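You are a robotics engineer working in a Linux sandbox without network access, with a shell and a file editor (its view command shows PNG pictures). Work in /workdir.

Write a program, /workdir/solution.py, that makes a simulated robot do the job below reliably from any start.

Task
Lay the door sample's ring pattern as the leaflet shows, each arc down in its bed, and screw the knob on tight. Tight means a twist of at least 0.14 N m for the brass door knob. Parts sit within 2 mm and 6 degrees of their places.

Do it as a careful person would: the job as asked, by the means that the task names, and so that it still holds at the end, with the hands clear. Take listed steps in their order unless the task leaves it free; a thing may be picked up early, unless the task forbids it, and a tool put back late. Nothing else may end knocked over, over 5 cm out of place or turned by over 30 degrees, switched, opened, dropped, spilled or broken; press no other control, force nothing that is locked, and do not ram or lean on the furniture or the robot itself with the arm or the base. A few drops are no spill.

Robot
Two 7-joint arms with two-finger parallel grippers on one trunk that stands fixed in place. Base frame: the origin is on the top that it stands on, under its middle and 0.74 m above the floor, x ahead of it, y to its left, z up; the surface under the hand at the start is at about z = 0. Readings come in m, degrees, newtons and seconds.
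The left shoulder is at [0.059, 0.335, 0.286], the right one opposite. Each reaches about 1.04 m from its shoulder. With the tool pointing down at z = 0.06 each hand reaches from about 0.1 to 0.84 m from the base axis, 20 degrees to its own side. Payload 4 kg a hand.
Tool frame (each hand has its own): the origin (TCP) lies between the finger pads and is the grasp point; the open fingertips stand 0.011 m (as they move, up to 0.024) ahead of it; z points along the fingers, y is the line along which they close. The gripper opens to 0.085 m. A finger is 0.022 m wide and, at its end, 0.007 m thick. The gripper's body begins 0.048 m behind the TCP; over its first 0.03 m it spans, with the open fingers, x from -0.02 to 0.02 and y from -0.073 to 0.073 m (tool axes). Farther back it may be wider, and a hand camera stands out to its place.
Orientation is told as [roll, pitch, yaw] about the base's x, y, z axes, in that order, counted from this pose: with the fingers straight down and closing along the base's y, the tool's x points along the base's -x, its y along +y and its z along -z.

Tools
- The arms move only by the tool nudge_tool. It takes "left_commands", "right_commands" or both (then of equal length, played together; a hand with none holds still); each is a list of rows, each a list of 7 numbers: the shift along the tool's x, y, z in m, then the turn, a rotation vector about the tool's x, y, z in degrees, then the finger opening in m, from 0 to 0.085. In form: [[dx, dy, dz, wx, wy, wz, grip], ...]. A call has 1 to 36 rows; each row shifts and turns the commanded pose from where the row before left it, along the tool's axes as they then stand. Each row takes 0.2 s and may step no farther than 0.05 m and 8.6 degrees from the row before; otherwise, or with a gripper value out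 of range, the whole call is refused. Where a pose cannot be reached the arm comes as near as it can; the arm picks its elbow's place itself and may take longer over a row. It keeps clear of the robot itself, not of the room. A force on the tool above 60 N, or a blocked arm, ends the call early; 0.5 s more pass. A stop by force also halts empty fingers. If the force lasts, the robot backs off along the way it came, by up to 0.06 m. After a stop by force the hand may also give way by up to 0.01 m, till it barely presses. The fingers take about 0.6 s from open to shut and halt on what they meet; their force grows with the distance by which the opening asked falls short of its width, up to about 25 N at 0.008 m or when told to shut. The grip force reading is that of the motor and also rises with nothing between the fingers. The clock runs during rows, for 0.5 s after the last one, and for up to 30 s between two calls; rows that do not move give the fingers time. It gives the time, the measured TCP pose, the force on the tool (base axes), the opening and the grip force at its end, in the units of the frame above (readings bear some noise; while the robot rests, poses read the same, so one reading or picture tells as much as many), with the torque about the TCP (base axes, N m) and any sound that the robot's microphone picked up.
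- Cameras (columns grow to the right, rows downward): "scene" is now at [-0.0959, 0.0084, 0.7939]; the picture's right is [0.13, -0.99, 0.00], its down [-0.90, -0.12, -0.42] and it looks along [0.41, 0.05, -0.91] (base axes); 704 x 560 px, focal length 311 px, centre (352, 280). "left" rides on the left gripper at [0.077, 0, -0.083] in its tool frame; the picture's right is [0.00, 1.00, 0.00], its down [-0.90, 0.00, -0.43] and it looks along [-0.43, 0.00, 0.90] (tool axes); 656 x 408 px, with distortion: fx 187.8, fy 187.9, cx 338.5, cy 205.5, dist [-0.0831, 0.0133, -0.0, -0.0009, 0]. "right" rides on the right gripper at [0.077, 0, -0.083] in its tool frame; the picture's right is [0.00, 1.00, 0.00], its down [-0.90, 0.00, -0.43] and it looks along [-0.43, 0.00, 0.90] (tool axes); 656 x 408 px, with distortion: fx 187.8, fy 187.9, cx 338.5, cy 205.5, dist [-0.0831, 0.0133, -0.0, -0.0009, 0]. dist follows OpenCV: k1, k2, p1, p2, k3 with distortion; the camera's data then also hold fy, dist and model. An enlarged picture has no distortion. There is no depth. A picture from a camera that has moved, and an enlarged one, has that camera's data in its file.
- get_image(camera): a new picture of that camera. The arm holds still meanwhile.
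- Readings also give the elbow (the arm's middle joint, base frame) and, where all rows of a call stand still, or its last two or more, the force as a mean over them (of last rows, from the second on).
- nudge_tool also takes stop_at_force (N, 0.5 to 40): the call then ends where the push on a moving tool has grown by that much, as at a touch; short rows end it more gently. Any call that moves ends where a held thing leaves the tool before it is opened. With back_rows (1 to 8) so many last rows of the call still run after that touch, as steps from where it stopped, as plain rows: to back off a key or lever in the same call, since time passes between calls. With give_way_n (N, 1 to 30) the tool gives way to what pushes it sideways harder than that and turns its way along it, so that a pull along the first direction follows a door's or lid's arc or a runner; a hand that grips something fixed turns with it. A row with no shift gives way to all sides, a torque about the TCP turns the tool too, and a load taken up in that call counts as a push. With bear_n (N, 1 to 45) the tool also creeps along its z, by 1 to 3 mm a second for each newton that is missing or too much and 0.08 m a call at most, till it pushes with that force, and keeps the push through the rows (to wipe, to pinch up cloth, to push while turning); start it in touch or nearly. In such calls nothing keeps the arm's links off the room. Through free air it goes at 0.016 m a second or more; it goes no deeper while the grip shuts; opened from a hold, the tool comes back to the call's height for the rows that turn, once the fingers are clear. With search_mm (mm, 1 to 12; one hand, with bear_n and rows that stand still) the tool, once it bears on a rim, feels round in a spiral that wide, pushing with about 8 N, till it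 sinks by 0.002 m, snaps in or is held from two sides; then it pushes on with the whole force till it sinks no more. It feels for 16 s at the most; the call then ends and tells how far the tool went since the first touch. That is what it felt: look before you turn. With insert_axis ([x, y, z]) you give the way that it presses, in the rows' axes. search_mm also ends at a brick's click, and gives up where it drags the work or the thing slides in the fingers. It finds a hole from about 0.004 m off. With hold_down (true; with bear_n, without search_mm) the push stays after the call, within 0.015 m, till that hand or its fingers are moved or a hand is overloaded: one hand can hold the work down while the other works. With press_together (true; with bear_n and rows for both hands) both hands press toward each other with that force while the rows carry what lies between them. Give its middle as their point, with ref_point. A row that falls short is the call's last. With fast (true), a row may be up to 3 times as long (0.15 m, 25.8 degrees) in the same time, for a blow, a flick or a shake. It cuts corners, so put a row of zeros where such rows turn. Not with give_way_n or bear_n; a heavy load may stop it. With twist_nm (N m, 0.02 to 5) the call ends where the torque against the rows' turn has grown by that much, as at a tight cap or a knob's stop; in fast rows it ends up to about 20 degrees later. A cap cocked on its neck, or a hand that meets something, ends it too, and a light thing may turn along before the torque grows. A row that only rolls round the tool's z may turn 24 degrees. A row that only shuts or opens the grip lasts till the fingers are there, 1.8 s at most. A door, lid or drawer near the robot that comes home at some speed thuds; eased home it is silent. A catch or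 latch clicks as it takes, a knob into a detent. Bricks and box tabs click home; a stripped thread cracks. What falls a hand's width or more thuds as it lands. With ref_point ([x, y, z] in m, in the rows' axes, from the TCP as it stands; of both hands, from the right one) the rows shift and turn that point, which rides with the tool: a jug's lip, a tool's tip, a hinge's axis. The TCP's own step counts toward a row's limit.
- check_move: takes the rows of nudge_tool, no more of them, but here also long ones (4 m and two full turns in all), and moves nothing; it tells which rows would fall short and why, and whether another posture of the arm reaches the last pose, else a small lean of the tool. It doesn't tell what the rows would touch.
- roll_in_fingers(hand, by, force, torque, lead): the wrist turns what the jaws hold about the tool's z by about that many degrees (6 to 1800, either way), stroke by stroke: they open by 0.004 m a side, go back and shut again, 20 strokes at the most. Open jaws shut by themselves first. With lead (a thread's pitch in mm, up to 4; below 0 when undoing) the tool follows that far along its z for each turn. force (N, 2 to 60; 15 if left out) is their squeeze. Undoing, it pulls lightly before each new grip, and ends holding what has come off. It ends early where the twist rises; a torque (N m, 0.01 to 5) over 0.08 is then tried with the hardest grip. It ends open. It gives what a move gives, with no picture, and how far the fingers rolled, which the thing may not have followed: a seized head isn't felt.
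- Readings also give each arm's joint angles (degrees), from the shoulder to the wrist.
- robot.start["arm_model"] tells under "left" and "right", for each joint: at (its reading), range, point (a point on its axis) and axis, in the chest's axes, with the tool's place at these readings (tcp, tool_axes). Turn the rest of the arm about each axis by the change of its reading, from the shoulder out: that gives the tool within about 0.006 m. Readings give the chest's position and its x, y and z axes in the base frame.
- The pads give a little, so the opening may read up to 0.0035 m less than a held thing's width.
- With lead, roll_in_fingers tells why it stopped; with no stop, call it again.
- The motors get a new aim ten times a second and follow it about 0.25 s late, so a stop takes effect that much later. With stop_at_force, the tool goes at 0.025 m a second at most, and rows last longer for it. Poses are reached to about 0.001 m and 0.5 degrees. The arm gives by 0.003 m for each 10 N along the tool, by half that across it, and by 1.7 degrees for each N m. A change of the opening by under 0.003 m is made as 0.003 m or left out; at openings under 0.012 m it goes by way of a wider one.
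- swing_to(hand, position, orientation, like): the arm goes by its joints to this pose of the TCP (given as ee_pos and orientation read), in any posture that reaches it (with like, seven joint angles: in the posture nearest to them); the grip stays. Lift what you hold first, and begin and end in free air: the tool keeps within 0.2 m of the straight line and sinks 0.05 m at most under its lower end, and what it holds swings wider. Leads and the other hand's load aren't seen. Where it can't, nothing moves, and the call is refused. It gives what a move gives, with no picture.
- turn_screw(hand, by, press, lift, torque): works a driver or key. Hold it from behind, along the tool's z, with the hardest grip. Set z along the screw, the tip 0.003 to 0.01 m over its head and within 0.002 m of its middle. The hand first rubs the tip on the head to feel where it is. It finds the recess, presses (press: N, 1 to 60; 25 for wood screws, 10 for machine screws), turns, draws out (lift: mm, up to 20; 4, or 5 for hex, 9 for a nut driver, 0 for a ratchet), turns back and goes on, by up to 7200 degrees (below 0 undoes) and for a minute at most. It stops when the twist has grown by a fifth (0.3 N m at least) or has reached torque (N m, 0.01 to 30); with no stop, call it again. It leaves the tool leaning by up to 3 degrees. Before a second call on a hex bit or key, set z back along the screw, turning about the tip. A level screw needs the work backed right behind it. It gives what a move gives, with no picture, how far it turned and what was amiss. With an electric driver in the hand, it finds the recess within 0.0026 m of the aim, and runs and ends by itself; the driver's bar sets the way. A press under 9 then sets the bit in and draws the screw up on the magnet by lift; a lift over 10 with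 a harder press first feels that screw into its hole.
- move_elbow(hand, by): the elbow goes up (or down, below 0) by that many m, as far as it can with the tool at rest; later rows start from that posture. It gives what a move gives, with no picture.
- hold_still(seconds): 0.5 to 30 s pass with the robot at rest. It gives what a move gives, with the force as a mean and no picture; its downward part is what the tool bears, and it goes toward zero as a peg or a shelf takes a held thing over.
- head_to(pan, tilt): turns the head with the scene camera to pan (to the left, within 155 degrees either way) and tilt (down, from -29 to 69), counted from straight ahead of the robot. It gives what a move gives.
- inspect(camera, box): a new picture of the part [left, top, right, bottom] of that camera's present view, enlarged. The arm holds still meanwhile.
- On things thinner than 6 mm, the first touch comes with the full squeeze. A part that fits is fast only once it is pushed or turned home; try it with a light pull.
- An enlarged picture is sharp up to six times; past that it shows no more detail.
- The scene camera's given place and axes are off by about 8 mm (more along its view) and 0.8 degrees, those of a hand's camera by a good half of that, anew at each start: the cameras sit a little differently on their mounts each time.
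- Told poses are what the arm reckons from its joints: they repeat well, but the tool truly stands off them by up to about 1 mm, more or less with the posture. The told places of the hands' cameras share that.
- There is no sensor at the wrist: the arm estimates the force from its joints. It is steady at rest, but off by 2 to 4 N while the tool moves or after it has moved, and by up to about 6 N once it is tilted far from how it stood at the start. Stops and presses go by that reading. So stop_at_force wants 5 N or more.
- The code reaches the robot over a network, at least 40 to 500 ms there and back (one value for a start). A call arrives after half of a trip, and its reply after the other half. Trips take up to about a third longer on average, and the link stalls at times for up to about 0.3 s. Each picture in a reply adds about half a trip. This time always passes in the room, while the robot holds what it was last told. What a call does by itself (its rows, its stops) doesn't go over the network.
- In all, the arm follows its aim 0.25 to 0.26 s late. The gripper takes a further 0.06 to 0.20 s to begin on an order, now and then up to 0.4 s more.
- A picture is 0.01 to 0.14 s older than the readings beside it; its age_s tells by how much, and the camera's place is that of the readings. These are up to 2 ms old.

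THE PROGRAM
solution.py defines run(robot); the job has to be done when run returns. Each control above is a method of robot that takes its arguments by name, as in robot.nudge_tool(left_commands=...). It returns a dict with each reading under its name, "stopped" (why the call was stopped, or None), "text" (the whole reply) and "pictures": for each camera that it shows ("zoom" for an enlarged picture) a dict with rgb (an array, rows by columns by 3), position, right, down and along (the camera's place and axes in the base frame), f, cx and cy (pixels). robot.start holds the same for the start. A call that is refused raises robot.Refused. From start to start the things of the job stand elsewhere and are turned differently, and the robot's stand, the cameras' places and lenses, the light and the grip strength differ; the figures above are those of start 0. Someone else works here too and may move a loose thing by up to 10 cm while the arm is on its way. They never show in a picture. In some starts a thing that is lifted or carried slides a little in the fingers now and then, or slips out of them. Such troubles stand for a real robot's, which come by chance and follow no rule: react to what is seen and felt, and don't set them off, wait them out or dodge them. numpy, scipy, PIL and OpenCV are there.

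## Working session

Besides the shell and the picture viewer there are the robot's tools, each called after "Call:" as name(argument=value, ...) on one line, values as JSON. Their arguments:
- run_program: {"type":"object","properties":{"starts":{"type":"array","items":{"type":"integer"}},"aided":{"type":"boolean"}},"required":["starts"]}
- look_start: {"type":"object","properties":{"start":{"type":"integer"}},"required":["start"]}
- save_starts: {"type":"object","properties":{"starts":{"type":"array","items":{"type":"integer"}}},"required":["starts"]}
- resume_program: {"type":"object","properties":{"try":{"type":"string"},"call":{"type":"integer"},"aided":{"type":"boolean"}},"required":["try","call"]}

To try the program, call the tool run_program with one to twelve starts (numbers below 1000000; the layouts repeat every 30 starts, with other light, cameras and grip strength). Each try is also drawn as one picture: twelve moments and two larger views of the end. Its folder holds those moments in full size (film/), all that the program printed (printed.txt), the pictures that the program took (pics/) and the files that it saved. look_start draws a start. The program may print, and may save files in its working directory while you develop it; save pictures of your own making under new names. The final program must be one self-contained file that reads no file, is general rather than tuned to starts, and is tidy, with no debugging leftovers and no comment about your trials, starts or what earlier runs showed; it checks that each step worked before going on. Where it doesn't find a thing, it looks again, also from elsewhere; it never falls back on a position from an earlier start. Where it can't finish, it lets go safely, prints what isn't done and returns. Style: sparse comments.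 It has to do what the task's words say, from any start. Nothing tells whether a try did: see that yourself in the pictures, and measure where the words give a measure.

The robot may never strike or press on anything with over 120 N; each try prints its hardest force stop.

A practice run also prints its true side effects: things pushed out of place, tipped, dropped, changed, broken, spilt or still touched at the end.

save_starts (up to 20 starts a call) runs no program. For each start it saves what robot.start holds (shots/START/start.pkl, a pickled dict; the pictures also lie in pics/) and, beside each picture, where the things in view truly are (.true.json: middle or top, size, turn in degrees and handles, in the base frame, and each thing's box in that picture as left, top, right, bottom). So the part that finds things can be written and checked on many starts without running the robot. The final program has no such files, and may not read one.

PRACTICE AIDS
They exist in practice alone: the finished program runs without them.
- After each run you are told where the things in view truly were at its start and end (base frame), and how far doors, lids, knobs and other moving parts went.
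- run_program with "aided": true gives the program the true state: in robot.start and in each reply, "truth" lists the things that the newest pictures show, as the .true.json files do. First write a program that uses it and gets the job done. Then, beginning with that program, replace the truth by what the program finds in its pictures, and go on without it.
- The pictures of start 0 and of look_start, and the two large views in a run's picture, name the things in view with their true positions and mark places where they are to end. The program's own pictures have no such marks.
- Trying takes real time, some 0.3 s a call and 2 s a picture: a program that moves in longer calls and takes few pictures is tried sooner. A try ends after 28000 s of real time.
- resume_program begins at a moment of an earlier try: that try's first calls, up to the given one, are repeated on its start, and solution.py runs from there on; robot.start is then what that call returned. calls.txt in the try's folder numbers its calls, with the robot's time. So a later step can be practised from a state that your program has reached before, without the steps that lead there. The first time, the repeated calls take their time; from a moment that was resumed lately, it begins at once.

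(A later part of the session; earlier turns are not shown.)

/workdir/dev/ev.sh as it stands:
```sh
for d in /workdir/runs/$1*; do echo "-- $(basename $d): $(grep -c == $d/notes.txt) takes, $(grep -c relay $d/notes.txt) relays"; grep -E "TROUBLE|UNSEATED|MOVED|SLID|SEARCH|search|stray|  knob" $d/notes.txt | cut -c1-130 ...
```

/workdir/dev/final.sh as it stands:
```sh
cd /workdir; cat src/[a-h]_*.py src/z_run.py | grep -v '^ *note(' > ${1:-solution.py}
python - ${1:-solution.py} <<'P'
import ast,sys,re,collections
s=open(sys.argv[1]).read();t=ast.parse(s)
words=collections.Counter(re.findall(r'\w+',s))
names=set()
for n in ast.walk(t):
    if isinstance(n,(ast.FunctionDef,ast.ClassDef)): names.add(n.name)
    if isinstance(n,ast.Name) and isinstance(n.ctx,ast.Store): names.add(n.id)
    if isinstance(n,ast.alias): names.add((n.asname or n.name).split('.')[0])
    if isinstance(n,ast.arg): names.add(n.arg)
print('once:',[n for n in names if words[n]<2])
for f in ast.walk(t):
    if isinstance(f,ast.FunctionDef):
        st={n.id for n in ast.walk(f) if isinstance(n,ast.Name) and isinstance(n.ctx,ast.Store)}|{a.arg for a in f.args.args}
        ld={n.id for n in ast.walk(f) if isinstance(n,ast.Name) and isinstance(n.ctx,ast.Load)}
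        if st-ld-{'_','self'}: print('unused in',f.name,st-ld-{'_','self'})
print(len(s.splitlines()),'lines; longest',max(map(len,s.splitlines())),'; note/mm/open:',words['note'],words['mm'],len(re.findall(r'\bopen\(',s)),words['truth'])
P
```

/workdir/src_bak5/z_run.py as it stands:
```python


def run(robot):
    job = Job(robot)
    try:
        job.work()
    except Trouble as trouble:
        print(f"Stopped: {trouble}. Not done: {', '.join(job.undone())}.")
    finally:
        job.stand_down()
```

Call:
run_program(starts=[69,76,77,78,79,99], aided=true)

```text
start 69: the program ran to its end; ended at 959 s after 435 calls; force stops 0; side effects: none; picture: runs/033_start69/film.png
truly, at the start (base frame, m): cream inner arc middle [0.188, -0.452, 0.007], turned -82.0 degrees; teal inner arc middle [0.469, -0.583, 0.007], turned 100.0 degrees; gold middle arc middle [0.101, -0.128, 0.007], turned 82.0 degrees; cream middle arc middle [0.278, -0.372, 0.007], turned 109.0 degrees; gold middle arc middle [0.358, -0.537, 0.007], turned 113.0 degrees; cream middle arc middle [0.431, -0.359, 0.007], turned -140.0 degrees; teal outer arc middle [0.118, 0.018, 0.007], turned 105.0 degrees; gold outer arc middle [0.471, -0.064, 0.007], turned -93.0 degrees; teal outer arc middle [0.623, 0.182, 0.007], turned 53.0 degrees; gold outer arc middle [0.244, 0.344, 0.007], turned 27.0 degrees; cream corner arc middle [0.436, 0.267, 0.007], turned -8.0 degrees; cream corner arc middle [0.345, 0.176, 0.007], turned 132.0 degrees; cream corner arc middle [0.24, 0.054, 0.007], turned -164.0 degrees; cream corner arc middle [0.162, 0.181, 0.007], turned -24.0 degrees; door sample leaflet middle [0.615, -0.144, 0.133], turned -89.0 degrees
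truly, at the end (base frame, m): cream inner arc middle [0.331, -0.15, 0.025], turned -90.0 degrees; teal inner arc middle [0.289, -0.15, 0.025], turned 90.0 degrees; gold middle arc middle [0.269, -0.191, 0.025], turned 135.0 degrees; cream middle arc middle [0.269, -0.109, 0.025], turned 45.0 degrees; gold middle arc middle [0.351, -0.108, 0.025], turned -45.0 degrees; cream middle arc middle [0.351, -0.191, 0.025], turned -135.0 degrees; teal outer arc middle [0.249, -0.211, 0.025], turned 135.0 degrees; gold outer arc middle [0.372, -0.211, 0.025], turned -135.0 degrees; teal outer arc middle [0.372, -0.089, 0.025], turned -45.0 degrees; gold outer arc middle [0.249, -0.088, 0.025], turned 45.0 degrees; cream corner arc middle [0.209, -0.251, 0.025], turned -44.0 degrees; cream corner arc middle [0.411, -0.049, 0.025], turned 135.0 degrees; cream corner arc middle [0.411, -0.251, 0.025], turned 44.0 degrees; cream corner arc middle [0.209, -0.049, 0.025], turned -135.0 degrees; brass door knob middle [0.31, -0.15, 0.037], turned -46.0 degrees

start 76: the program ran to its end; ended at 939 s after 434 calls; force stops 0; side effects: none; picture: runs/033_start76/film.png
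truly, at the start (base frame, m): cream inner arc middle [0.217, -0.387, 0.007], turned 27.0 degrees; teal inner arc middle [0.33, -0.312, 0.007], turned -29.0 degrees; gold middle arc middle [0.534, -0.341, 0.007], turned -52.0 degrees; cream middle arc middle [0.403, -0.451, 0.007], turned 146.0 degrees; gold middle arc middle [0.515, 0.034, 0.007], turned 97.0 degrees; cream middle arc middle [0.106, -0.207, 0.007], turned -105.0 degrees; teal outer arc middle [0.081, 0.121, 0.007], turned 89.0 degrees; gold outer arc middle [0.206, 0.274, 0.007], turned 7.0 degrees; teal outer arc middle [0.465, 0.255, 0.007], turned -114.0 degrees; gold outer arc middle [0.332, 0.278, 0.007], turned -99.0 degrees; cream corner arc middle [0.198, 0.392, 0.007], turned -103.0 degrees; cream corner arc middle [0.337, 0.453, 0.007], turned 0.0 degrees; cream corner arc middle [0.587, 0.327, 0.007], turned 107.0 degrees; cream corner arc middle [0.458, 0.43, 0.007], turned 43.0 degrees; brass door knob middle [0.405, -0.196, 0.019], turned 114.0 degrees; door sample leaflet middle [0.659, 0.0, 0.133], turned -90.0 degrees
truly, at the end (base frame, m): cream inner arc middle [0.381, 0.0, 0.025], turned -90.0 degrees; teal inner arc middle [0.339, 0.0, 0.025], turned 90.0 degrees; gold middle arc middle [0.401, 0.042, 0.025], turned -45.0 degrees; cream middle arc middle [0.401, -0.041, 0.025], turned -135.0 degrees; gold middle arc middle [0.319, -0.041, 0.025], turned 135.0 degrees; cream middle arc middle [0.319, 0.041, 0.025], turned 45.0 degrees; teal outer arc middle [0.298, -0.061, 0.025], turned 135.0 degrees; gold outer arc middle [0.299, 0.061, 0.025], turned 45.0 degrees; teal outer arc middle [0.421, 0.062, 0.025], turned -45.0 degrees; gold outer arc middle [0.421, -0.061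, 0.025], turned -135.0 degrees; cream corner arc middle [0.259, 0.101, 0.025], turned -135.0 degrees; cream corner arc middle [0.259, -0.101, 0.025], turned -44.0 degrees; cream corner arc middle [0.461, 0.101, 0.025], turned 136.0 degrees; cream corner arc middle [0.461, -0.101, 0.025], turned 46.0 degrees; brass door knob middle [0.36, 0.0, 0.037], turned -16.0 degrees

start 77: the program ran to its end; ended at 945 s after 420 calls; force stops 0; side effects: none; picture: runs/033_start77/film.png
truly, at the start (base frame, m): cream inner arc middle [0.388, -0.486, 0.007], turned 84.0 degrees; teal inner arc middle [0.128, -0.478, 0.007], turned -47.0 degrees; gold middle arc middle [0.187, -0.629, 0.007], turned -91.0 degrees; cream middle arc middle [0.19, -0.345, 0.007], turned 130.0 degrees; gold middle arc middle [0.296, -0.492, 0.007], turned 42.0 degrees; cream middle arc middle [0.592, -0.466, 0.007], turned -152.0 degrees; teal outer arc middle [0.324, 0.152, 0.007], turned -2.0 degrees; gold outer arc middle [0.473, -0.017, 0.007], turned -130.0 degrees; teal outer arc middle [0.139, 0.005, 0.007], turned 123.0 degrees; gold outer arc middle [0.496, 0.332, 0.007], turned -17.0 degrees; cream corner arc middle [0.247, 0.086, 0.007], turned -90.0 degrees; cream corner arc middle [0.497, 0.237, 0.007], turned -81.0 degrees; cream corner arc middle [0.25, 0.264, 0.007], turned -59.0 degrees; cream corner arc middle [0.339, 0.247, 0.007], turned 167.0 degrees; brass door knob middle [0.384, -0.389, 0.019], turned 80.0 degrees; door sample leaflet middle [0.664, -0.082, 0.133], turned -91.0 degrees
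truly, at the end (base frame, m): cream inner arc middle [0.382, -0.2, 0.025], turned -91.0 degrees; teal inner arc middle [0.338, -0.2, 0.025], turned 90.0 degrees; gold middle arc middle [0.402, -0.159, 0.025], turned -45.0 degrees; cream middle arc middle [0.319, -0.158, 0.025], turned 45.0 degrees; gold middle arc middle [0.319, -0.241, 0.025], turned 135.0 degrees; cream middle arc middle [0.401, -0.241, 0.025], turned -135.0 degrees; teal outer arc middle [0.422, -0.139, 0.025], turned -45.0 degrees; gold outer arc middle [0.421, -0.261, 0.025], turned -135.0 degrees; teal outer arc middle [0.299, -0.262, 0.025], turned 135.0 degrees; gold outer arc middle [0.299, -0.138, 0.025], turned 45.0 degrees; cream corner arc middle [0.259, -0.301, 0.025], turned -45.0 degrees; cream corner arc middle [0.461, -0.099, 0.025], turned 136.0 degrees; cream corner arc middle [0.259, -0.099, 0.025], turned -135.0 degrees; cream corner arc middle [0.461, -0.3, 0.025], turned 44.0 degrees; brass door knob middle [0.36, -0.2, 0.037], turned 22.0 degrees

start 78: the program ran to its end; ended at 1047 s after 405 calls; force stops 0; side effects: none; picture: runs/033_start78/film.png
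truly, at the start (base frame, m): cream inner arc middle [0.216, -0.396, 0.007], turned -4.0 degrees; teal inner arc middle [0.316, -0.486, 0.007], turned -160.0 degrees; gold middle arc middle [0.45, -0.556, 0.007], turned -1.0 degrees; cream middle arc middle [0.074, -0.178, 0.007], turned 13.0 degrees; gold middle arc middle [0.35, -0.367, 0.007], turned -144.0 degrees; cream middle arc middle [0.528, -0.451, 0.007], turned 25.0 degrees; teal outer arc middle [0.093, 0.136, 0.007], turned -117.0 degrees; gold outer arc middle [0.306, 0.234, 0.007], turned 142.0 degrees; teal outer arc middle [0.447, 0.202, 0.007], turned -79.0 degrees; gold outer arc middle [0.34, 0.438, 0.007], turned -2.0 degrees; cream corner arc middle [0.195, 0.073, 0.007], turned -162.0 degrees; cream corner arc middle [0.617, 0.187, 0.007], turned 85.0 degrees; cream corner arc middle [0.31, 0.111, 0.007], turned -17.0 degrees; cream corner arc middle [0.572, 0.256, 0.007], turned -82.0 degrees; brass door knob middle [0.249, -0.589, 0.019], turned -52.0 degrees; door sample leaflet middle [0.62, -0.115, 0.133], turned -92.0 degrees
truly, at the end (base frame, m): cream inner arc middle [0.381, -0.1, 0.025], turned -90.0 degrees; teal inner arc middle [0.339, -0.1, 0.025], turned 90.0 degrees; gold middle arc middle [0.402, -0.058, 0.025], turned -45.0 degrees; cream middle arc middle [0.319, -0.059, 0.025], turned 46.0 degrees; gold middle arc middle [0.319, -0.141, 0.025], turned 135.0 degrees; cream middle arc middle [0.401, -0.141, 0.025], turned -135.0 degrees; teal outer arc middle [0.299, -0.161, 0.025], turned 135.0 degrees; gold outer arc middle [0.299, -0.038, 0.025], turned 45.0 degrees; teal outer arc middle [0.422, -0.039, 0.025], turned -45.0 degrees; gold outer arc middle [0.422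, -0.161, 0.025], turned -135.0 degrees; cream corner arc middle [0.461, 0.001, 0.025], turned 135.0 degrees; cream corner arc middle [0.259, -0.201, 0.025], turned -44.0 degrees; cream corner arc middle [0.461, -0.201, 0.025], turned 45.0 degrees; cream corner arc middle [0.259, 0.001, 0.025], turned -135.0 degrees; brass door knob middle [0.36, -0.1, 0.037], turned -125.0 degrees

start 79: the program ran to its end; ended at 928 s after 422 calls; force stops 0; side effects: none; picture: runs/033_start79/film.png
truly, at the start (base frame, m): cream inner arc middle [0.309, -0.186, 0.007], turned 36.0 degrees; teal inner arc middle [0.408, -0.326, 0.007], turned -77.0 degrees; gold middle arc middle [0.168, 0.042, 0.007], turned -48.0 degrees; cream middle arc middle [0.498, -0.118, 0.007], turned 59.0 degrees; gold middle arc middle [0.335, -0.083, 0.007], turned 10.0 degrees; cream middle arc middle [0.176, -0.099, 0.007], turned -81.0 degrees; teal outer arc middle [0.287, 0.346, 0.007], turned 101.0 degrees; gold outer arc middle [0.395, 0.349, 0.007], turned -81.0 degrees; teal outer arc middle [0.485, 0.376, 0.007], turned -95.0 degrees; gold outer arc middle [0.328, 0.546, 0.007], turned -139.0 degrees; cream corner arc middle [0.443, 0.49, 0.007], turned -173.0 degrees; cream corner arc middle [0.214, 0.197, 0.007], turned 91.0 degrees; cream corner arc middle [0.568, 0.39, 0.007], turned 68.0 degrees; cream corner arc middle [0.183, 0.356, 0.007], turned -83.0 degrees; brass door knob middle [0.42, -0.183, 0.019], turned 36.0 degrees; door sample leaflet middle [0.657, 0.092, 0.133], turned -88.0 degrees
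truly, at the end (base frame, m): cream inner arc middle [0.381, 0.1, 0.025], turned -90.0 degrees; teal inner arc middle [0.339, 0.1, 0.025], turned 90.0 degrees; gold middle arc middle [0.319, 0.059, 0.025], turned 136.0 degrees; cream middle arc middle [0.318, 0.141, 0.025], turned 45.0 degrees; gold middle arc middle [0.401, 0.141, 0.025], turned -45.0 degrees; cream middle arc middle [0.401, 0.059, 0.025], turned -135.0 degrees; teal outer arc middle [0.298, 0.039, 0.025], turned 135.0 degrees; gold outer arc middle [0.421, 0.039, 0.025], turned -135.0 degrees; teal outer arc middle [0.422, 0.161, 0.025], turned -45.0 degrees; gold outer arc middle [0.299, 0.162, 0.025], turned 45.0 degrees; cream corner arc middle [0.461, 0.201, 0.025], turned 135.0 degrees; cream corner arc middle [0.259, -0.001, 0.025], turned -44.0 degrees; cream corner arc middle [0.461, 0.0, 0.025], turned 45.0 degrees; cream corner arc middle [0.258, 0.201, 0.025], turned -135.0 degrees; brass door knob middle [0.36, 0.1, 0.037], turned -9.0 degrees

start 99: the program ran to its end; ended at 1022 s after 457 calls; force stops 0; side effects: none; picture: runs/033_start99/film.png
truly, at the start (base frame, m): cream inner arc middle [0.188, -0.452, 0.007], turned -82.0 degrees; teal inner arc middle [0.469, -0.583, 0.007], turned 100.0 degrees; gold middle arc middle [0.101, -0.128, 0.007], turned 82.0 degrees; cream middle arc middle [0.278, -0.372, 0.007], turned 109.0 degrees; gold middle arc middle [0.358, -0.537, 0.007], turned 113.0 degrees; cream middle arc middle [0.431, -0.359, 0.007], turned -140.0 degrees; teal outer arc middle [0.118, 0.018, 0.007], turned 105.0 degrees; gold outer arc middle [0.471, -0.064, 0.007], turned -93.0 degrees; teal outer arc middle [0.623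, 0.182, 0.007], turned 53.0 degrees; gold outer arc middle [0.244, 0.344, 0.007], turned 27.0 degrees; cream corner arc middle [0.436, 0.267, 0.007], turned -8.0 degrees; cream corner arc middle [0.345, 0.176, 0.007], turned 132.0 degrees; cream corner arc middle [0.24, 0.054, 0.007], turned -164.0 degrees; cream corner arc middle [0.162, 0.181, 0.007], turned -24.0 degrees; door sample leaflet middle [0.615, -0.144, 0.133], turned -89.0 degrees
truly, at the end (base frame, m): cream inner arc middle [0.332, -0.15, 0.025], turned -90.0 degrees; teal inner arc middle [0.289, -0.149, 0.025], turned 90.0 degrees; gold middle arc middle [0.269, -0.191, 0.025], turned 135.0 degrees; cream middle arc middle [0.269, -0.109, 0.025], turned 45.0 degrees; gold middle arc middle [0.351, -0.109, 0.025], turned -45.0 degrees; cream middle arc middle [0.351, -0.191, 0.025], turned -135.0 degrees; teal outer arc middle [0.249, -0.211, 0.025], turned 135.0 degrees; gold outer arc middle [0.371, -0.211, 0.025], turned -135.0 degrees; teal outer arc middle [0.371, -0.088, 0.025], turned -45.0 degrees; gold outer arc middle [0.249, -0.089, 0.025], turned 45.0 degrees; cream corner arc middle [0.209, -0.25, 0.025], turned -44.0 degrees; cream corner arc middle [0.209, -0.049, 0.025], turned -135.0 degrees; cream corner arc middle [0.411, -0.049, 0.025], turned 135.0 degrees; cream corner arc middle [0.411, -0.251, 0.025], turned 46.0 degrees; brass door knob middle [0.31, -0.15, 0.037], turned -156.0 degrees
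```

```bash
cd /workdir; sh dev/ev.sh 033 | cut -c1-300; grep -E "arm was stopped" runs/03[2-3]*/notes.txt; sh dev/final.sh; cp solution.py /workdir/dev/final_v1.py; grep -n "#" solution.py | cut -c1-150; grep -n -i -E "trial|start [0-9]|debug|print" solution.py; tail -12 solution.py
```

```text
-- 033_start69: 18 takes, 3 relays
search cream inner arc #22|stray cream inner arc 0.9 [ 0.2596 -0.4164  0.0147] 1 #25|MOVED #25|  knob 0.84 0.0 -0.1 0.1 -0.1 0.2 -0.0 #136
-- 033_start76: 18 takes, 3 relays
  knob 0.87 0.0 -0.2 0.2 -0.1 -0.2 -0.0 #134
-- 033_start77: 17 takes, 2 relays
SLID #37|SLID #59|  knob 0.85 0.0 -0.1 0.1 0.2 0.4 -0.0 #130
-- 033_start78: 16 takes, 1 relays
SLID #49|SLID #50|  knob 0.82 -0.1 -0.3 0.3 0.1 0.0 0.0 #126
-- 033_start79: 18 takes, 2 relays
MOVED #38|  knob 0.84 0.1 -0.0 0.2 0.0 -0.3 -0.0 #133
-- 033_start99: 19 takes, 3 relays
search teal outer arc #64|stray teal outer arc 0.93 [0.5592 0.2191 0.0151] 2 #66|MOVED #66|search cream corner arc #114|search cream corner arc #114|MOVED #121|  knob 0.87 0.1 -0.1 0.2 -0.1 -0.0 -0.0 #144
once: ['run']
1780 lines; longest 130 ; note/mm/open: 0 0 0 0
17:# A part's frame lies on its top face; an arc's at mid length, with x towards its convex side.
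23:# The door's frame lies on the table under the stud, with x away from the name plate.
27:# The leaflet's frame lies on the table in the middle of its foot, with x towards its back.
30:# The leaflet's steps: the kind of arc, and each bed's bearing from the stud with its colour.
466:    # An end that faces the camera shows two edges; with both in the model, one isn't taken for the other.
719:# Spheres round the gripper's body, camera and wrist in the tool's frame: x, y, z, radius.
724:# Radii of five spheres along the upper arm and five along the forearm.
887:    for trial in range(400):
888:        count = 0 if trial == 0 else 1 + trial % 2
889:        spread = min(1.0, 0.15 + trial / 150)
899:            if trial == 0 or len(routes) == 6:
1778:        print(f"Stopped: {trouble}. Not done: {', '.join(job.undone())}.")
        arcs = INVENTORY - Counter(part.name for part in self.room.laid + [knob_seat()])
        return [f"lay {count} {name}" for name, count in arcs.items()] + ["screw the knob on tight"] * (not self.tight)


def run(robot):
    job = Job(robot)
    try:
        job.work()
    except Exception as trouble:
        print(f"Stopped: {trouble}. Not done: {', '.join(job.undone())}.")
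    finally:
        job.stand_down()
```

```bash
cd /workdir; sed -i 's/\btrial\b/draw/g' src/d_motion.py; sh dev/final.sh; cp solution.py dev/final_v1.py; md5sum solution.py
```

```text
once: ['run']
1780 lines; longest 130 ; note/mm/open: 0 0 0 0
4f5204eca87180beb1b40289bd2d49df  solution.py
```

Call:
run_program(starts=[20,21,22,23,24,25,26,27,28,29])

```text
start 20: the program ran to its end; ended at 983 s after 452 calls; force stops 0; side effects: none; picture: runs/034_start20/film.png
truly, at the start (base frame, m): cream inner arc middle [0.09, -0.137, 0.007], turned -91.0 degrees; teal inner arc middle [0.174, -0.103, 0.007], turned -80.0 degrees; gold middle arc middle [0.114, 0.166, 0.007], turned 136.0 degrees; cream middle arc middle [0.265, -0.023, 0.007], turned -71.0 degrees; gold middle arc middle [0.316, -0.153, 0.007], turned -162.0 degrees; cream middle arc middle [0.387, -0.033, 0.007], turned -128.0 degrees; teal outer arc middle [0.505, 0.66, 0.007], turned 131.0 degrees; gold outer arc middle [0.425, 0.483, 0.007], turned -99.0 degrees; teal outer arc middle [0.605, 0.497, 0.007], turned 20.0 degrees; gold outer arc middle [0.324, 0.477, 0.007], turned -104.0 degrees; cream corner arc middle [0.186, 0.583, 0.007], turned -110.0 degrees; cream corner arc middle [0.235, 0.393, 0.007], turned 76.0 degrees; cream corner arc middle [0.18, 0.349, 0.007], turned -94.0 degrees; cream corner arc middle [0.518, 0.356, 0.007], turned -8.0 degrees; brass door knob middle [0.435, -0.183, 0.019], turned -112.0 degrees; door sample leaflet middle [0.635, 0.105, 0.133], turned -93.0 degrees
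truly, at the end (base frame, m): cream inner arc middle [0.381, 0.2, 0.025], turned -90.0 degrees; teal inner arc middle [0.339, 0.2, 0.025], turned 91.0 degrees; gold middle arc middle [0.319, 0.159, 0.025], turned 135.0 degrees; cream middle arc middle [0.319, 0.242, 0.025], turned 45.0 degrees; gold middle arc middle [0.401, 0.242, 0.025], turned -45.0 degrees; cream middle arc middle [0.401, 0.159, 0.025], turned -135.0 degrees; teal outer arc middle [0.299, 0.139, 0.025], turned 135.0 degrees; gold outer arc middle [0.421, 0.139, 0.025], turned -135.0 degrees; teal outer arc middle [0.422, 0.261, 0.025], turned -45.0 degrees; gold outer arc middle [0.298, 0.261, 0.025], turned 45.0 degrees; cream corner arc middle [0.461, 0.099, 0.025], turned 45.0 degrees; cream corner arc middle [0.259, 0.099, 0.025], turned -45.0 degrees; cream corner arc middle [0.259, 0.301, 0.025], turned -135.0 degrees; cream corner arc middle [0.461, 0.301, 0.025], turned 136.0 degrees; brass door knob middle [0.36, 0.2, 0.037], turned -61.0 degrees

start 21: the program ran to its end; ended at 945 s after 418 calls; force stops 0; side effects: none; picture: runs/034_start21/film.png
truly, at the start (base frame, m): cream inner arc middle [0.289, -0.246, 0.007], turned 20.0 degrees; teal inner arc middle [0.416, -0.422, 0.007], turned -115.0 degrees; gold middle arc middle [0.309, -0.173, 0.007], turned 3.0 degrees; cream middle arc middle [0.117, -0.036, 0.007], turned -69.0 degrees; gold middle arc middle [0.457, -0.204, 0.007], turned -178.0 degrees; cream middle arc middle [0.482, -0.33, 0.007], turned -7.0 degrees; teal outer arc middle [0.425, 0.38, 0.007], turned -170.0 degrees; gold outer arc middle [0.382, 0.255, 0.007], turned -91.0 degrees; teal outer arc middle [0.478,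 0.256, 0.007], turned -85.0 degrees; gold outer arc middle [0.305, 0.234, 0.007], turned -93.0 degrees; cream corner arc middle [0.295, 0.489, 0.007], turned 154.0 degrees; cream corner arc middle [0.455, 0.516, 0.007], turned -71.0 degrees; cream corner arc middle [0.078, 0.143, 0.007], turned -111.0 degrees; cream corner arc middle [0.227, 0.348, 0.007], turned 62.0 degrees; brass door knob middle [0.226, -0.376, 0.019], turned 35.0 degrees; door sample leaflet middle [0.643, 0.078, 0.133], turned -91.0 degrees
truly, at the end (base frame, m): cream inner arc middle [0.381, 0.001, 0.025], turned -89.0 degrees; teal inner arc middle [0.339, 0.0, 0.025], turned 90.0 degrees; gold middle arc middle [0.402, 0.041, 0.025], turned -45.0 degrees; cream middle arc middle [0.319, 0.041, 0.025], turned 45.0 degrees; gold middle arc middle [0.319, -0.041, 0.025], turned 135.0 degrees; cream middle arc middle [0.401, -0.041, 0.025], turned -135.0 degrees; teal outer arc middle [0.299, -0.061, 0.025], turned 135.0 degrees; gold outer arc middle [0.421, -0.061, 0.025], turned -135.0 degrees; teal outer arc middle [0.422, 0.061, 0.025], turned -45.0 degrees; gold outer arc middle [0.299, 0.061, 0.025], turned 45.0 degrees; cream corner arc middle [0.259, 0.101, 0.025], turned -135.0 degrees; cream corner arc middle [0.259, -0.101, 0.025], turned -45.0 degrees; cream corner arc middle [0.461, 0.101, 0.025], turned 135.0 degrees; cream corner arc middle [0.46, -0.101, 0.025], turned 46.0 degrees; brass door knob middle [0.36, 0.0, 0.037], turned -78.0 degrees

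start 22: the program ran to its end; ended at 957 s after 440 calls; force stops 0; side effects: none; picture: runs/034_start22/film.png
truly, at the start (base frame, m): cream inner arc middle [0.191, -0.19, 0.007], turned -55.0 degrees; teal inner arc middle [0.442, -0.399, 0.007], turned -166.0 degrees; gold middle arc middle [0.306, -0.311, 0.007], turned -56.0 degrees; cream middle arc middle [0.493, -0.532, 0.007], turned 114.0 degrees; gold middle arc middle [0.429, -0.241, 0.007], turned 11.0 degrees; cream middle arc middle [0.294, -0.43, 0.007], turned 54.0 degrees; teal outer arc middle [0.374, 0.398, 0.007], turned -103.0 degrees; gold outer arc middle [0.301, 0.187, 0.007], turned 106.0 degrees; teal outer arc middle [0.46, 0.153, 0.007], turned 170.0 degrees; gold outer arc middle [0.571, 0.322, 0.007], turned -67.0 degrees; cream corner arc middle [0.142, 0.394, 0.007], turned 38.0 degrees; cream corner arc middle [0.198, 0.276, 0.007], turned -48.0 degrees; cream corner arc middle [0.177, 0.111, 0.007], turned -46.0 degrees; cream corner arc middle [0.257, 0.383, 0.007], turned -118.0 degrees; brass door knob middle [0.553, -0.391, 0.019], turned 21.0 degrees; door sample leaflet middle [0.659, -0.05, 0.133], turned -90.0 degrees
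truly, at the end (base frame, m): cream inner arc middle [0.381, -0.049, 0.025], turned -90.0 degrees; teal inner arc middle [0.339, -0.05, 0.025], turned 90.0 degrees; gold middle arc middle [0.401, -0.009, 0.025], turned -45.0 degrees; cream middle arc middle [0.401, -0.091, 0.025], turned -135.0 degrees; gold middle arc middle [0.319, -0.091, 0.025], turned 135.0 degrees; cream middle arc middle [0.319, -0.008, 0.025], turned 45.0 degrees; teal outer arc middle [0.299, -0.111, 0.025], turned 135.0 degrees; gold outer arc middle [0.421, -0.111, 0.025], turned -135.0 degrees; teal outer arc middle [0.421, 0.012, 0.025], turned -45.0 degrees; gold outer arc middle [0.299, 0.012, 0.025], turned 45.0 degrees; cream corner arc middle [0.259, 0.051, 0.025], turned -135.0 degrees; cream corner arc middle [0.46, -0.151, 0.025], turned 46.0 degrees; cream corner arc middle [0.461, 0.051, 0.025], turned 135.0 degrees; cream corner arc middle [0.259, -0.151, 0.025], turned -45.0 degrees; brass door knob middle [0.36, -0.05, 0.037], turned 25.0 degrees

start 23: the program ran to its end; ended at 1186 s after 488 calls; force stops 0; side effects: none; picture: runs/034_start23/film.png
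truly, at the start (base frame, m): cream inner arc middle [0.13, -0.242, 0.007], turned -1.0 degrees; teal inner arc middle [0.497, -0.369, 0.007], turned -22.0 degrees; gold middle arc middle [0.162, -0.038, 0.007], turned -48.0 degrees; cream middle arc middle [0.269, -0.161, 0.007], turned -52.0 degrees; gold middle arc middle [0.53, -0.03, 0.007], turned -85.0 degrees; cream middle arc middle [0.449, -0.135, 0.007], turned -170.0 degrees; teal outer arc middle [0.225, 0.36, 0.007], turned 58.0 degrees; gold outer arc middle [0.388, 0.368, 0.007], turned -91.0 degrees; teal outer arc middle [0.46, 0.343, 0.007], turned -85.0 degrees; gold outer arc middle [0.36, 0.579, 0.007], turned -69.0 degrees; cream corner arc middle [0.336, 0.45, 0.007], turned 90.0 degrees; cream corner arc middle [0.116, 0.151, 0.007], turned -120.0 degrees; cream corner arc middle [0.465, 0.529, 0.007], turned 15.0 degrees; cream corner arc middle [0.247, 0.556, 0.007], turned 51.0 degrees; brass door knob middle [0.455, -0.04, 0.019], turned 12.0 degrees; door sample leaflet middle [0.659, 0.1, 0.133], turned -90.0 degrees
truly, at the end (base frame, m): cream inner arc middle [0.381, 0.1, 0.025], turned -90.0 degrees; teal inner arc middle [0.339, 0.1, 0.025], turned 90.0 degrees; gold middle arc middle [0.401, 0.141, 0.025], turned -45.0 degrees; cream middle arc middle [0.401, 0.059, 0.025], turned -135.0 degrees; gold middle arc middle [0.318, 0.059, 0.025], turned 135.0 degrees; cream middle arc middle [0.319, 0.141, 0.025], turned 45.0 degrees; teal outer arc middle [0.298, 0.039, 0.025], turned 135.0 degrees; gold outer arc middle [0.421, 0.038, 0.025], turned -135.0 degrees; teal outer arc middle [0.421, 0.162, 0.025], turned -45.0 degrees; gold outer arc middle [0.299, 0.161, 0.025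], turned 45.0 degrees; cream corner arc middle [0.259, 0.201, 0.025], turned -135.0 degrees; cream corner arc middle [0.461, -0.001, 0.025], turned 44.0 degrees; cream corner arc middle [0.461, 0.201, 0.025], turned 136.0 degrees; cream corner arc middle [0.259, 0.0, 0.025], turned -44.0 degrees; brass door knob middle [0.36, 0.1, 0.037], turned 171.0 degrees

start 24: the program ran to its end; ended at 914 s after 397 calls; force stops 0; side effects: none; picture: runs/034_start24/film.png
truly, at the start (base frame, m): cream inner arc middle [0.363, -0.471, 0.007], turned 3.0 degrees; teal inner arc middle [0.369, -0.235, 0.007], turned -95.0 degrees; gold middle arc middle [0.514, -0.058, 0.007], turned -85.0 degrees; cream middle arc middle [0.272, -0.238, 0.007], turned 70.0 degrees; gold middle arc middle [0.273, -0.368, 0.007], turned 147.0 degrees; cream middle arc middle [0.491, -0.195, 0.007], turned -23.0 degrees; teal outer arc middle [0.174, 0.247, 0.007], turned -177.0 degrees; gold outer arc middle [0.404, 0.281, 0.007], turned -87.0 degrees; teal outer arc middle [0.27, 0.42, 0.007], turned 131.0 degrees; gold outer arc middle [0.321, 0.257, 0.007], turned -82.0 degrees; cream corner arc middle [0.207, 0.166, 0.007], turned -133.0 degrees; cream corner arc middle [0.511, 0.498, 0.007], turned 0.0 degrees; cream corner arc middle [0.523, 0.287, 0.007], turned 24.0 degrees; cream corner arc middle [0.494, 0.164, 0.007], turned -172.0 degrees; brass door knob middle [0.448, -0.353, 0.019], turned -66.0 degrees; door sample leaflet middle [0.665, -0.008, 0.133], turned -90.0 degrees
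truly, at the end (base frame, m): cream inner arc middle [0.381, 0.0, 0.025], turned -90.0 degrees; teal inner arc middle [0.339, 0.0, 0.025], turned 90.0 degrees; gold middle arc middle [0.401, 0.041, 0.025], turned -45.0 degrees; cream middle arc middle [0.319, 0.041, 0.025], turned 46.0 degrees; gold middle arc middle [0.319, -0.041, 0.025], turned 135.0 degrees; cream middle arc middle [0.401, -0.041, 0.025], turned -135.0 degrees; teal outer arc middle [0.421, 0.061, 0.025], turned -45.0 degrees; gold outer arc middle [0.299, 0.061, 0.025], turned 45.0 degrees; teal outer arc middle [0.298, -0.061, 0.025], turned 135.0 degrees; gold outer arc middle [0.421, -0.061, 0.025], turned -135.0 degrees; cream corner arc middle [0.259, 0.101, 0.025], turned -135.0 degrees; cream corner arc middle [0.461, -0.101, 0.025], turned 45.0 degrees; cream corner arc middle [0.46, 0.101, 0.025], turned 134.0 degrees; cream corner arc middle [0.259, -0.101, 0.025], turned -45.0 degrees; brass door knob middle [0.36, 0.0, 0.037], turned 84.0 degrees

start 25: the program ran to its end; ended at 1078 s after 493 calls; force stops 0; side effects: none; picture: runs/034_start25/film.png
truly, at the start (base frame, m): cream inner arc middle [0.437, -0.116, 0.007], turned 94.0 degrees; teal inner arc middle [0.107, -0.192, 0.007], turned 112.0 degrees; gold middle arc middle [0.336, -0.143, 0.007], turned 120.0 degrees; cream middle arc middle [0.462, -0.267, 0.007], turned 85.0 degrees; gold middle arc middle [0.212, -0.115, 0.007], turned -7.0 degrees; cream middle arc middle [0.528, -0.126, 0.007], turned 91.0 degrees; teal outer arc middle [0.231, 0.388, 0.007], turned -114.0 degrees; gold outer arc middle [0.402, 0.355, 0.007], turned -87.0 degrees; teal outer arc middle [0.47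, 0.355, 0.007], turned -92.0 degrees; gold outer arc middle [0.134, 0.03, 0.007], turned -97.0 degrees; cream corner arc middle [0.288, 0.508, 0.007], turned -155.0 degrees; cream corner arc middle [0.325, 0.453, 0.007], turned 8.0 degrees; cream corner arc middle [0.531, 0.468, 0.007], turned -3.0 degrees; cream corner arc middle [0.452, 0.249, 0.007], turned 172.0 degrees; brass door knob middle [0.503, -0.006, 0.019], turned 75.0 degrees; door sample leaflet middle [0.659, 0.1, 0.133], turned -90.0 degrees
truly, at the end (base frame, m): cream inner arc middle [0.381, 0.1, 0.025], turned -90.0 degrees; teal inner arc middle [0.339, 0.101, 0.025], turned 89.0 degrees; gold middle arc middle [0.319, 0.059, 0.025], turned 135.0 degrees; cream middle arc middle [0.319, 0.141, 0.025], turned 45.0 degrees; gold middle arc middle [0.401, 0.141, 0.025], turned -45.0 degrees; cream middle arc middle [0.401, 0.059, 0.025], turned -135.0 degrees; teal outer arc middle [0.299, 0.039, 0.025], turned 135.0 degrees; gold outer arc middle [0.421, 0.039, 0.025], turned -135.0 degrees; teal outer arc middle [0.421, 0.162, 0.025], turned -45.0 degrees; gold outer arc middle [0.299, 0.161, 0.025], turned 45.0 degrees; cream corner arc middle [0.259, -0.001, 0.025], turned -45.0 degrees; cream corner arc middle [0.461, -0.001, 0.025], turned 46.0 degrees; cream corner arc middle [0.461, 0.201, 0.025], turned 135.0 degrees; cream corner arc middle [0.259, 0.201, 0.025], turned -135.0 degrees; brass door knob middle [0.36, 0.1, 0.037], turned -29.0 degrees

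start 26: the program ran to its end; ended at 1068 s after 431 calls; force stops 0; side effects: none; picture: runs/034_start26/film.png
truly, at the start (base frame, m): cream inner arc middle [0.296, -0.368, 0.007], turned -64.0 degrees; teal inner arc middle [0.418, -0.36, 0.007], turned 40.0 degrees; gold middle arc middle [0.601, -0.185, 0.007], turned -114.0 degrees; cream middle arc middle [0.114, 0.034, 0.007], turned -38.0 degrees; gold middle arc middle [0.14, -0.143, 0.007], turned -163.0 degrees; cream middle arc middle [0.388, -0.205, 0.007], turned 26.0 degrees; teal outer arc middle [0.163, 0.244, 0.007], turned -100.0 degrees; gold outer arc middle [0.401, 0.343, 0.007], turned -88.0 degrees; teal outer arc middle [0.581, 0.424, 0.007], turned -171.0 degrees; gold outer arc middle [0.324, 0.347, 0.007], turned -90.0 degrees; cream corner arc middle [0.469, 0.275, 0.007], turned -153.0 degrees; cream corner arc middle [0.272, 0.482, 0.007], turned -42.0 degrees; cream corner arc middle [0.244, 0.346, 0.007], turned 34.0 degrees; cream corner arc middle [0.431, 0.491, 0.007], turned -16.0 degrees; brass door knob middle [0.233, -0.123, 0.019], turned 44.0 degrees; door sample leaflet middle [0.632, 0.108, 0.133], turned -89.0 degrees
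truly, at the end (base frame, m): cream inner arc middle [0.381, 0.1, 0.025], turned -90.0 degrees; teal inner arc middle [0.339, 0.1, 0.025], turned 90.0 degrees; gold middle arc middle [0.401, 0.141, 0.025], turned -45.0 degrees; cream middle arc middle [0.319, 0.141, 0.025], turned 45.0 degrees; gold middle arc middle [0.319, 0.059, 0.025], turned 135.0 degrees; cream middle arc middle [0.401, 0.059, 0.025], turned -135.0 degrees; teal outer arc middle [0.299, 0.039, 0.025], turned 135.0 degrees; gold outer arc middle [0.421, 0.039, 0.025], turned -135.0 degrees; teal outer arc middle [0.421, 0.161, 0.025], turned -45.0 degrees; gold outer arc middle [0.299, 0.161, 0.025], turned 45.0 degrees; cream corner arc middle [0.461, 0.201, 0.025], turned 135.0 degrees; cream corner arc middle [0.259, 0.201, 0.025], turned -136.0 degrees; cream corner arc middle [0.259, -0.001, 0.025], turned -45.0 degrees; cream corner arc middle [0.461, -0.001, 0.025], turned 46.0 degrees; brass door knob middle [0.36, 0.1, 0.037], turned -170.0 degrees

start 27: the program ran to its end; ended at 946 s after 429 calls; force stops 0; side effects: none; picture: runs/034_start27/film.png
truly, at the start (base frame, m): cream inner arc middle [0.166, -0.255, 0.007], turned 13.0 degrees; teal inner arc middle [0.513, -0.297, 0.007], turned -75.0 degrees; gold middle arc middle [0.404, -0.308, 0.007], turned 3.0 degrees; cream middle arc middle [0.237, -0.36, 0.007], turned -75.0 degrees; gold middle arc middle [0.342, -0.528, 0.007], turned 84.0 degrees; cream middle arc middle [0.483, -0.479, 0.007], turned -148.0 degrees; teal outer arc middle [0.226, 0.19, 0.007], turned 135.0 degrees; gold outer arc middle [0.411, 0.174, 0.007], turned -87.0 degrees; teal outer arc middle [0.594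, 0.219, 0.007], turned -62.0 degrees; gold outer arc middle [0.151, 0.02, 0.007], turned -118.0 degrees; cream corner arc middle [0.229, 0.3, 0.007], turned -157.0 degrees; cream corner arc middle [0.485, 0.332, 0.007], turned 8.0 degrees; cream corner arc middle [0.303, 0.344, 0.007], turned -25.0 degrees; cream corner arc middle [0.487, 0.122, 0.007], turned 96.0 degrees; brass door knob middle [0.306, -0.313, 0.019], turned -11.0 degrees; door sample leaflet middle [0.661, -0.112, 0.133], turned -89.0 degrees
truly, at the end (base frame, m): cream inner arc middle [0.381, -0.1, 0.025], turned -90.0 degrees; teal inner arc middle [0.339, -0.1, 0.025], turned 90.0 degrees; gold middle arc middle [0.402, -0.058, 0.025], turned -45.0 degrees; cream middle arc middle [0.319, -0.059, 0.025], turned 45.0 degrees; gold middle arc middle [0.319, -0.142, 0.025], turned 135.0 degrees; cream middle arc middle [0.401, -0.141, 0.025], turned -135.0 degrees; teal outer arc middle [0.299, -0.161, 0.025], turned 135.0 degrees; gold outer arc middle [0.421, -0.161, 0.025], turned -135.0 degrees; teal outer arc middle [0.421, -0.038, 0.025], turned -45.0 degrees; gold outer arc middle [0.299, -0.038, 0.025], turned 45.0 degrees; cream corner arc middle [0.259, 0.001, 0.025], turned -135.0 degrees; cream corner arc middle [0.461, -0.201, 0.025], turned 46.0 degrees; cream corner arc middle [0.259, -0.2, 0.025], turned -45.0 degrees; cream corner arc middle [0.461, 0.001, 0.025], turned 135.0 degrees; brass door knob middle [0.36, -0.1, 0.037], turned 94.0 degrees

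start 28: the program ran to its end; ended at 1065 s after 493 calls; force stops 0; side effects: none; picture: runs/034_start28/film.png
truly, at the start (base frame, m): cream inner arc middle [0.389, -0.34, 0.007], turned 80.0 degrees; teal inner arc middle [0.253, -0.376, 0.007], turned -171.0 degrees; cream middle arc middle [0.072, -0.199, 0.007], turned -30.0 degrees; gold middle arc middle [0.085, -0.601, 0.007], turned 0.0 degrees; cream middle arc middle [0.428, -0.561, 0.007], turned -154.0 degrees; teal outer arc middle [0.166, 0.209, 0.007], turned -142.0 degrees; gold outer arc middle [0.352, 0.105, 0.007], turned -87.0 degrees; teal outer arc middle [0.543, 0.138, 0.007], turned 161.0 degrees; gold outer arc middle [0.281, 0.118, 0.007], turned -84.0 degrees; cream corner arc middle [0.353, 0.23, 0.007], turned -14.0 degrees; cream corner arc middle [0.119, 0.08, 0.007], turned 60.0 degrees; cream corner arc middle [0.358, 0.296, 0.007], turned 29.0 degrees; cream corner arc middle [-0.007, 0.244, 0.007], turned 122.0 degrees; brass door knob middle [0.307, -0.559, 0.019], turned -77.0 degrees; door sample leaflet middle [0.59, -0.18, 0.133], turned -86.0 degrees
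truly, at the end (base frame, m): cream inner arc middle [0.332, -0.15, 0.025], turned -90.0 degrees; teal inner arc middle [0.289, -0.15, 0.025], turned 90.0 degrees; gold middle arc middle [0.269, -0.191, 0.025], turned 135.0 degrees; cream middle arc middle [0.269, -0.109, 0.025], turned 45.0 degrees; gold middle arc middle [0.351, -0.109, 0.025], turned -45.0 degrees; cream middle arc middle [0.351, -0.191, 0.025], turned -135.0 degrees; teal outer arc middle [0.371, -0.089, 0.025], turned -45.0 degrees; gold outer arc middle [0.249, -0.088, 0.025], turned 45.0 degrees; teal outer arc middle [0.249, -0.211, 0.025], turned 135.0 degrees; gold outer arc middle [0.371, -0.212, 0.025], turned -135.0 degrees; cream corner arc middle [0.411, -0.251, 0.025], turned 45.0 degrees; cream corner arc middle [0.411, -0.049, 0.025], turned 136.0 degrees; cream corner arc middle [0.209, -0.251, 0.025], turned -46.0 degrees; cream corner arc middle [0.209, -0.049, 0.025], turned -135.0 degrees; brass door knob middle [0.31, -0.15, 0.037], turned 13.0 degrees

start 29: the program ran to its end; ended at 913 s after 398 calls; force stops 0; side effects: none; picture: runs/034_start29/film.png
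truly, at the start (base frame, m): cream inner arc middle [0.225, -0.317, 0.007], turned 175.0 degrees; teal inner arc middle [0.533, -0.233, 0.007], turned -80.0 degrees; gold middle arc middle [0.276, -0.106, 0.007], turned -120.0 degrees; cream middle arc middle [0.485, -0.102, 0.007], turned -112.0 degrees; gold middle arc middle [0.111, -0.119, 0.007], turned -99.0 degrees; cream middle arc middle [0.379, -0.305, 0.007], turned 65.0 degrees; teal outer arc middle [0.303, 0.424, 0.007], turned 124.0 degrees; gold outer arc middle [0.129, 0.497, 0.007], turned -99.0 degrees; teal outer arc middle [0.556, 0.354, 0.007], turned 160.0 degrees; gold outer arc middle [0.146, 0.067, 0.007], turned -100.0 degrees; cream corner arc middle [0.418, 0.468, 0.007], turned -119.0 degrees; cream corner arc middle [0.48, 0.275, 0.007], turned 0.0 degrees; cream corner arc middle [0.195, 0.344, 0.007], turned -150.0 degrees; cream corner arc middle [0.315, 0.309, 0.007], turned 101.0 degrees; brass door knob middle [0.397, -0.069, 0.019], turned 147.0 degrees; door sample leaflet middle [0.634, 0.064, 0.133], turned -90.0 degrees
truly, at the end (base frame, m): cream inner arc middle [0.381, 0.1, 0.025], turned -90.0 degrees; teal inner arc middle [0.339, 0.101, 0.025], turned 89.0 degrees; gold middle arc middle [0.319, 0.059, 0.025], turned 135.0 degrees; cream middle arc middle [0.401, 0.059, 0.025], turned -135.0 degrees; gold middle arc middle [0.401, 0.141, 0.025], turned -45.0 degrees; cream middle arc middle [0.319, 0.141, 0.025], turned 45.0 degrees; teal outer arc middle [0.299, 0.039, 0.025], turned 135.0 degrees; gold outer arc middle [0.298, 0.161, 0.025], turned 45.0 degrees; teal outer arc middle [0.421, 0.162, 0.025], turned -45.0 degrees; gold outer arc middle [0.421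, 0.039, 0.025], turned -135.0 degrees; cream corner arc middle [0.461, 0.201, 0.025], turned 135.0 degrees; cream corner arc middle [0.461, -0.001, 0.025], turned 46.0 degrees; cream corner arc middle [0.259, 0.201, 0.025], turned -135.0 degrees; cream corner arc middle [0.259, -0.001, 0.025], turned -45.0 degrees; brass door knob middle [0.36, 0.1, 0.037], turned -106.0 degrees
```

```bash
cd /workdir; for s in 20 21 22 23 24 25 26 27 28 29; do d=runs/034_start$s; echo "$s printed:[$(cat $d/printed.txt)] pics:$(ls $d/pics/*.png | wc -l) rolls:$(grep -c roll $d/calls.txt) heads:$(grep -c head_to $d/calls.txt)"; done; ls runs/034_start23/pics | head -8; head -3 runs/034_start23/calls.txt; cat $(ls runs/034_start23/pics/*.json | sed -n 30p) | cut -c1-600
python - <<'E'
import glob,cv2,numpy as np
ims=[]
for s in range(20,30):
    f=sorted(glob.glob(f'/workdir/runs/034_start{s}/pics/*.png'),key=lambda p:int(p.split('/')[-1].split('_')[0]))[-1]
    im=cv2.imread(f);k=300/im.shape[0];im=cv2.resize(im,None,fx=k,fy=k,interpolation=cv2.INTER_AREA)
    c=np.zeros((300,360,3),np.uint8);w=min(360,im.shape[1]);o=(im.shape[1]-w)//2;c[:,:w]=im[:300,o:o+w];cv2.putText(c,str(s),(4,22),0,.8,(255,255,255),2);ims.append(c)
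ims+=[np.zeros_like(ims[0])]*2
cv2.imwrite('/workdir/v/ends.png',np.vstack([np.hstack(ims[i:i+4]) for i in (0,4,8)]))
E
```

```text
20 printed:[] pics:144 rolls:4 heads:3
21 printed:[] pics:137 rolls:4 heads:3
22 printed:[] pics:143 rolls:4 heads:6
23 printed:[] pics:166 rolls:4 heads:9
24 printed:[] pics:136 rolls:4 heads:3
25 printed:[] pics:171 rolls:4 heads:6
26 printed:[] pics:136 rolls:4 heads:3
27 printed:[] pics:139 rolls:4 heads:3
28 printed:[] pics:159 rolls:4 heads:9
29 printed:[] pics:129 rolls:4 heads:3
000_left.json
000_left.png
000_right.json
000_right.png
000_scene.json
000_scene.png
007_zoom.json
007_zoom.png
1 7.9 s swing_to
2 12.2 s swing_to
3 16.4 s swing_to
{"position": [0.5726, -0.3877, 0.1119], "right": [-0.3749, -0.9271, -0.0016], "down": [-0.8374, 0.3379, 0.4297], "along": [-0.3978, 0.1624, -0.9029], "f": 579.5, "cx": 249.6, "cy": 104.6, "age_s": 0.03}
```

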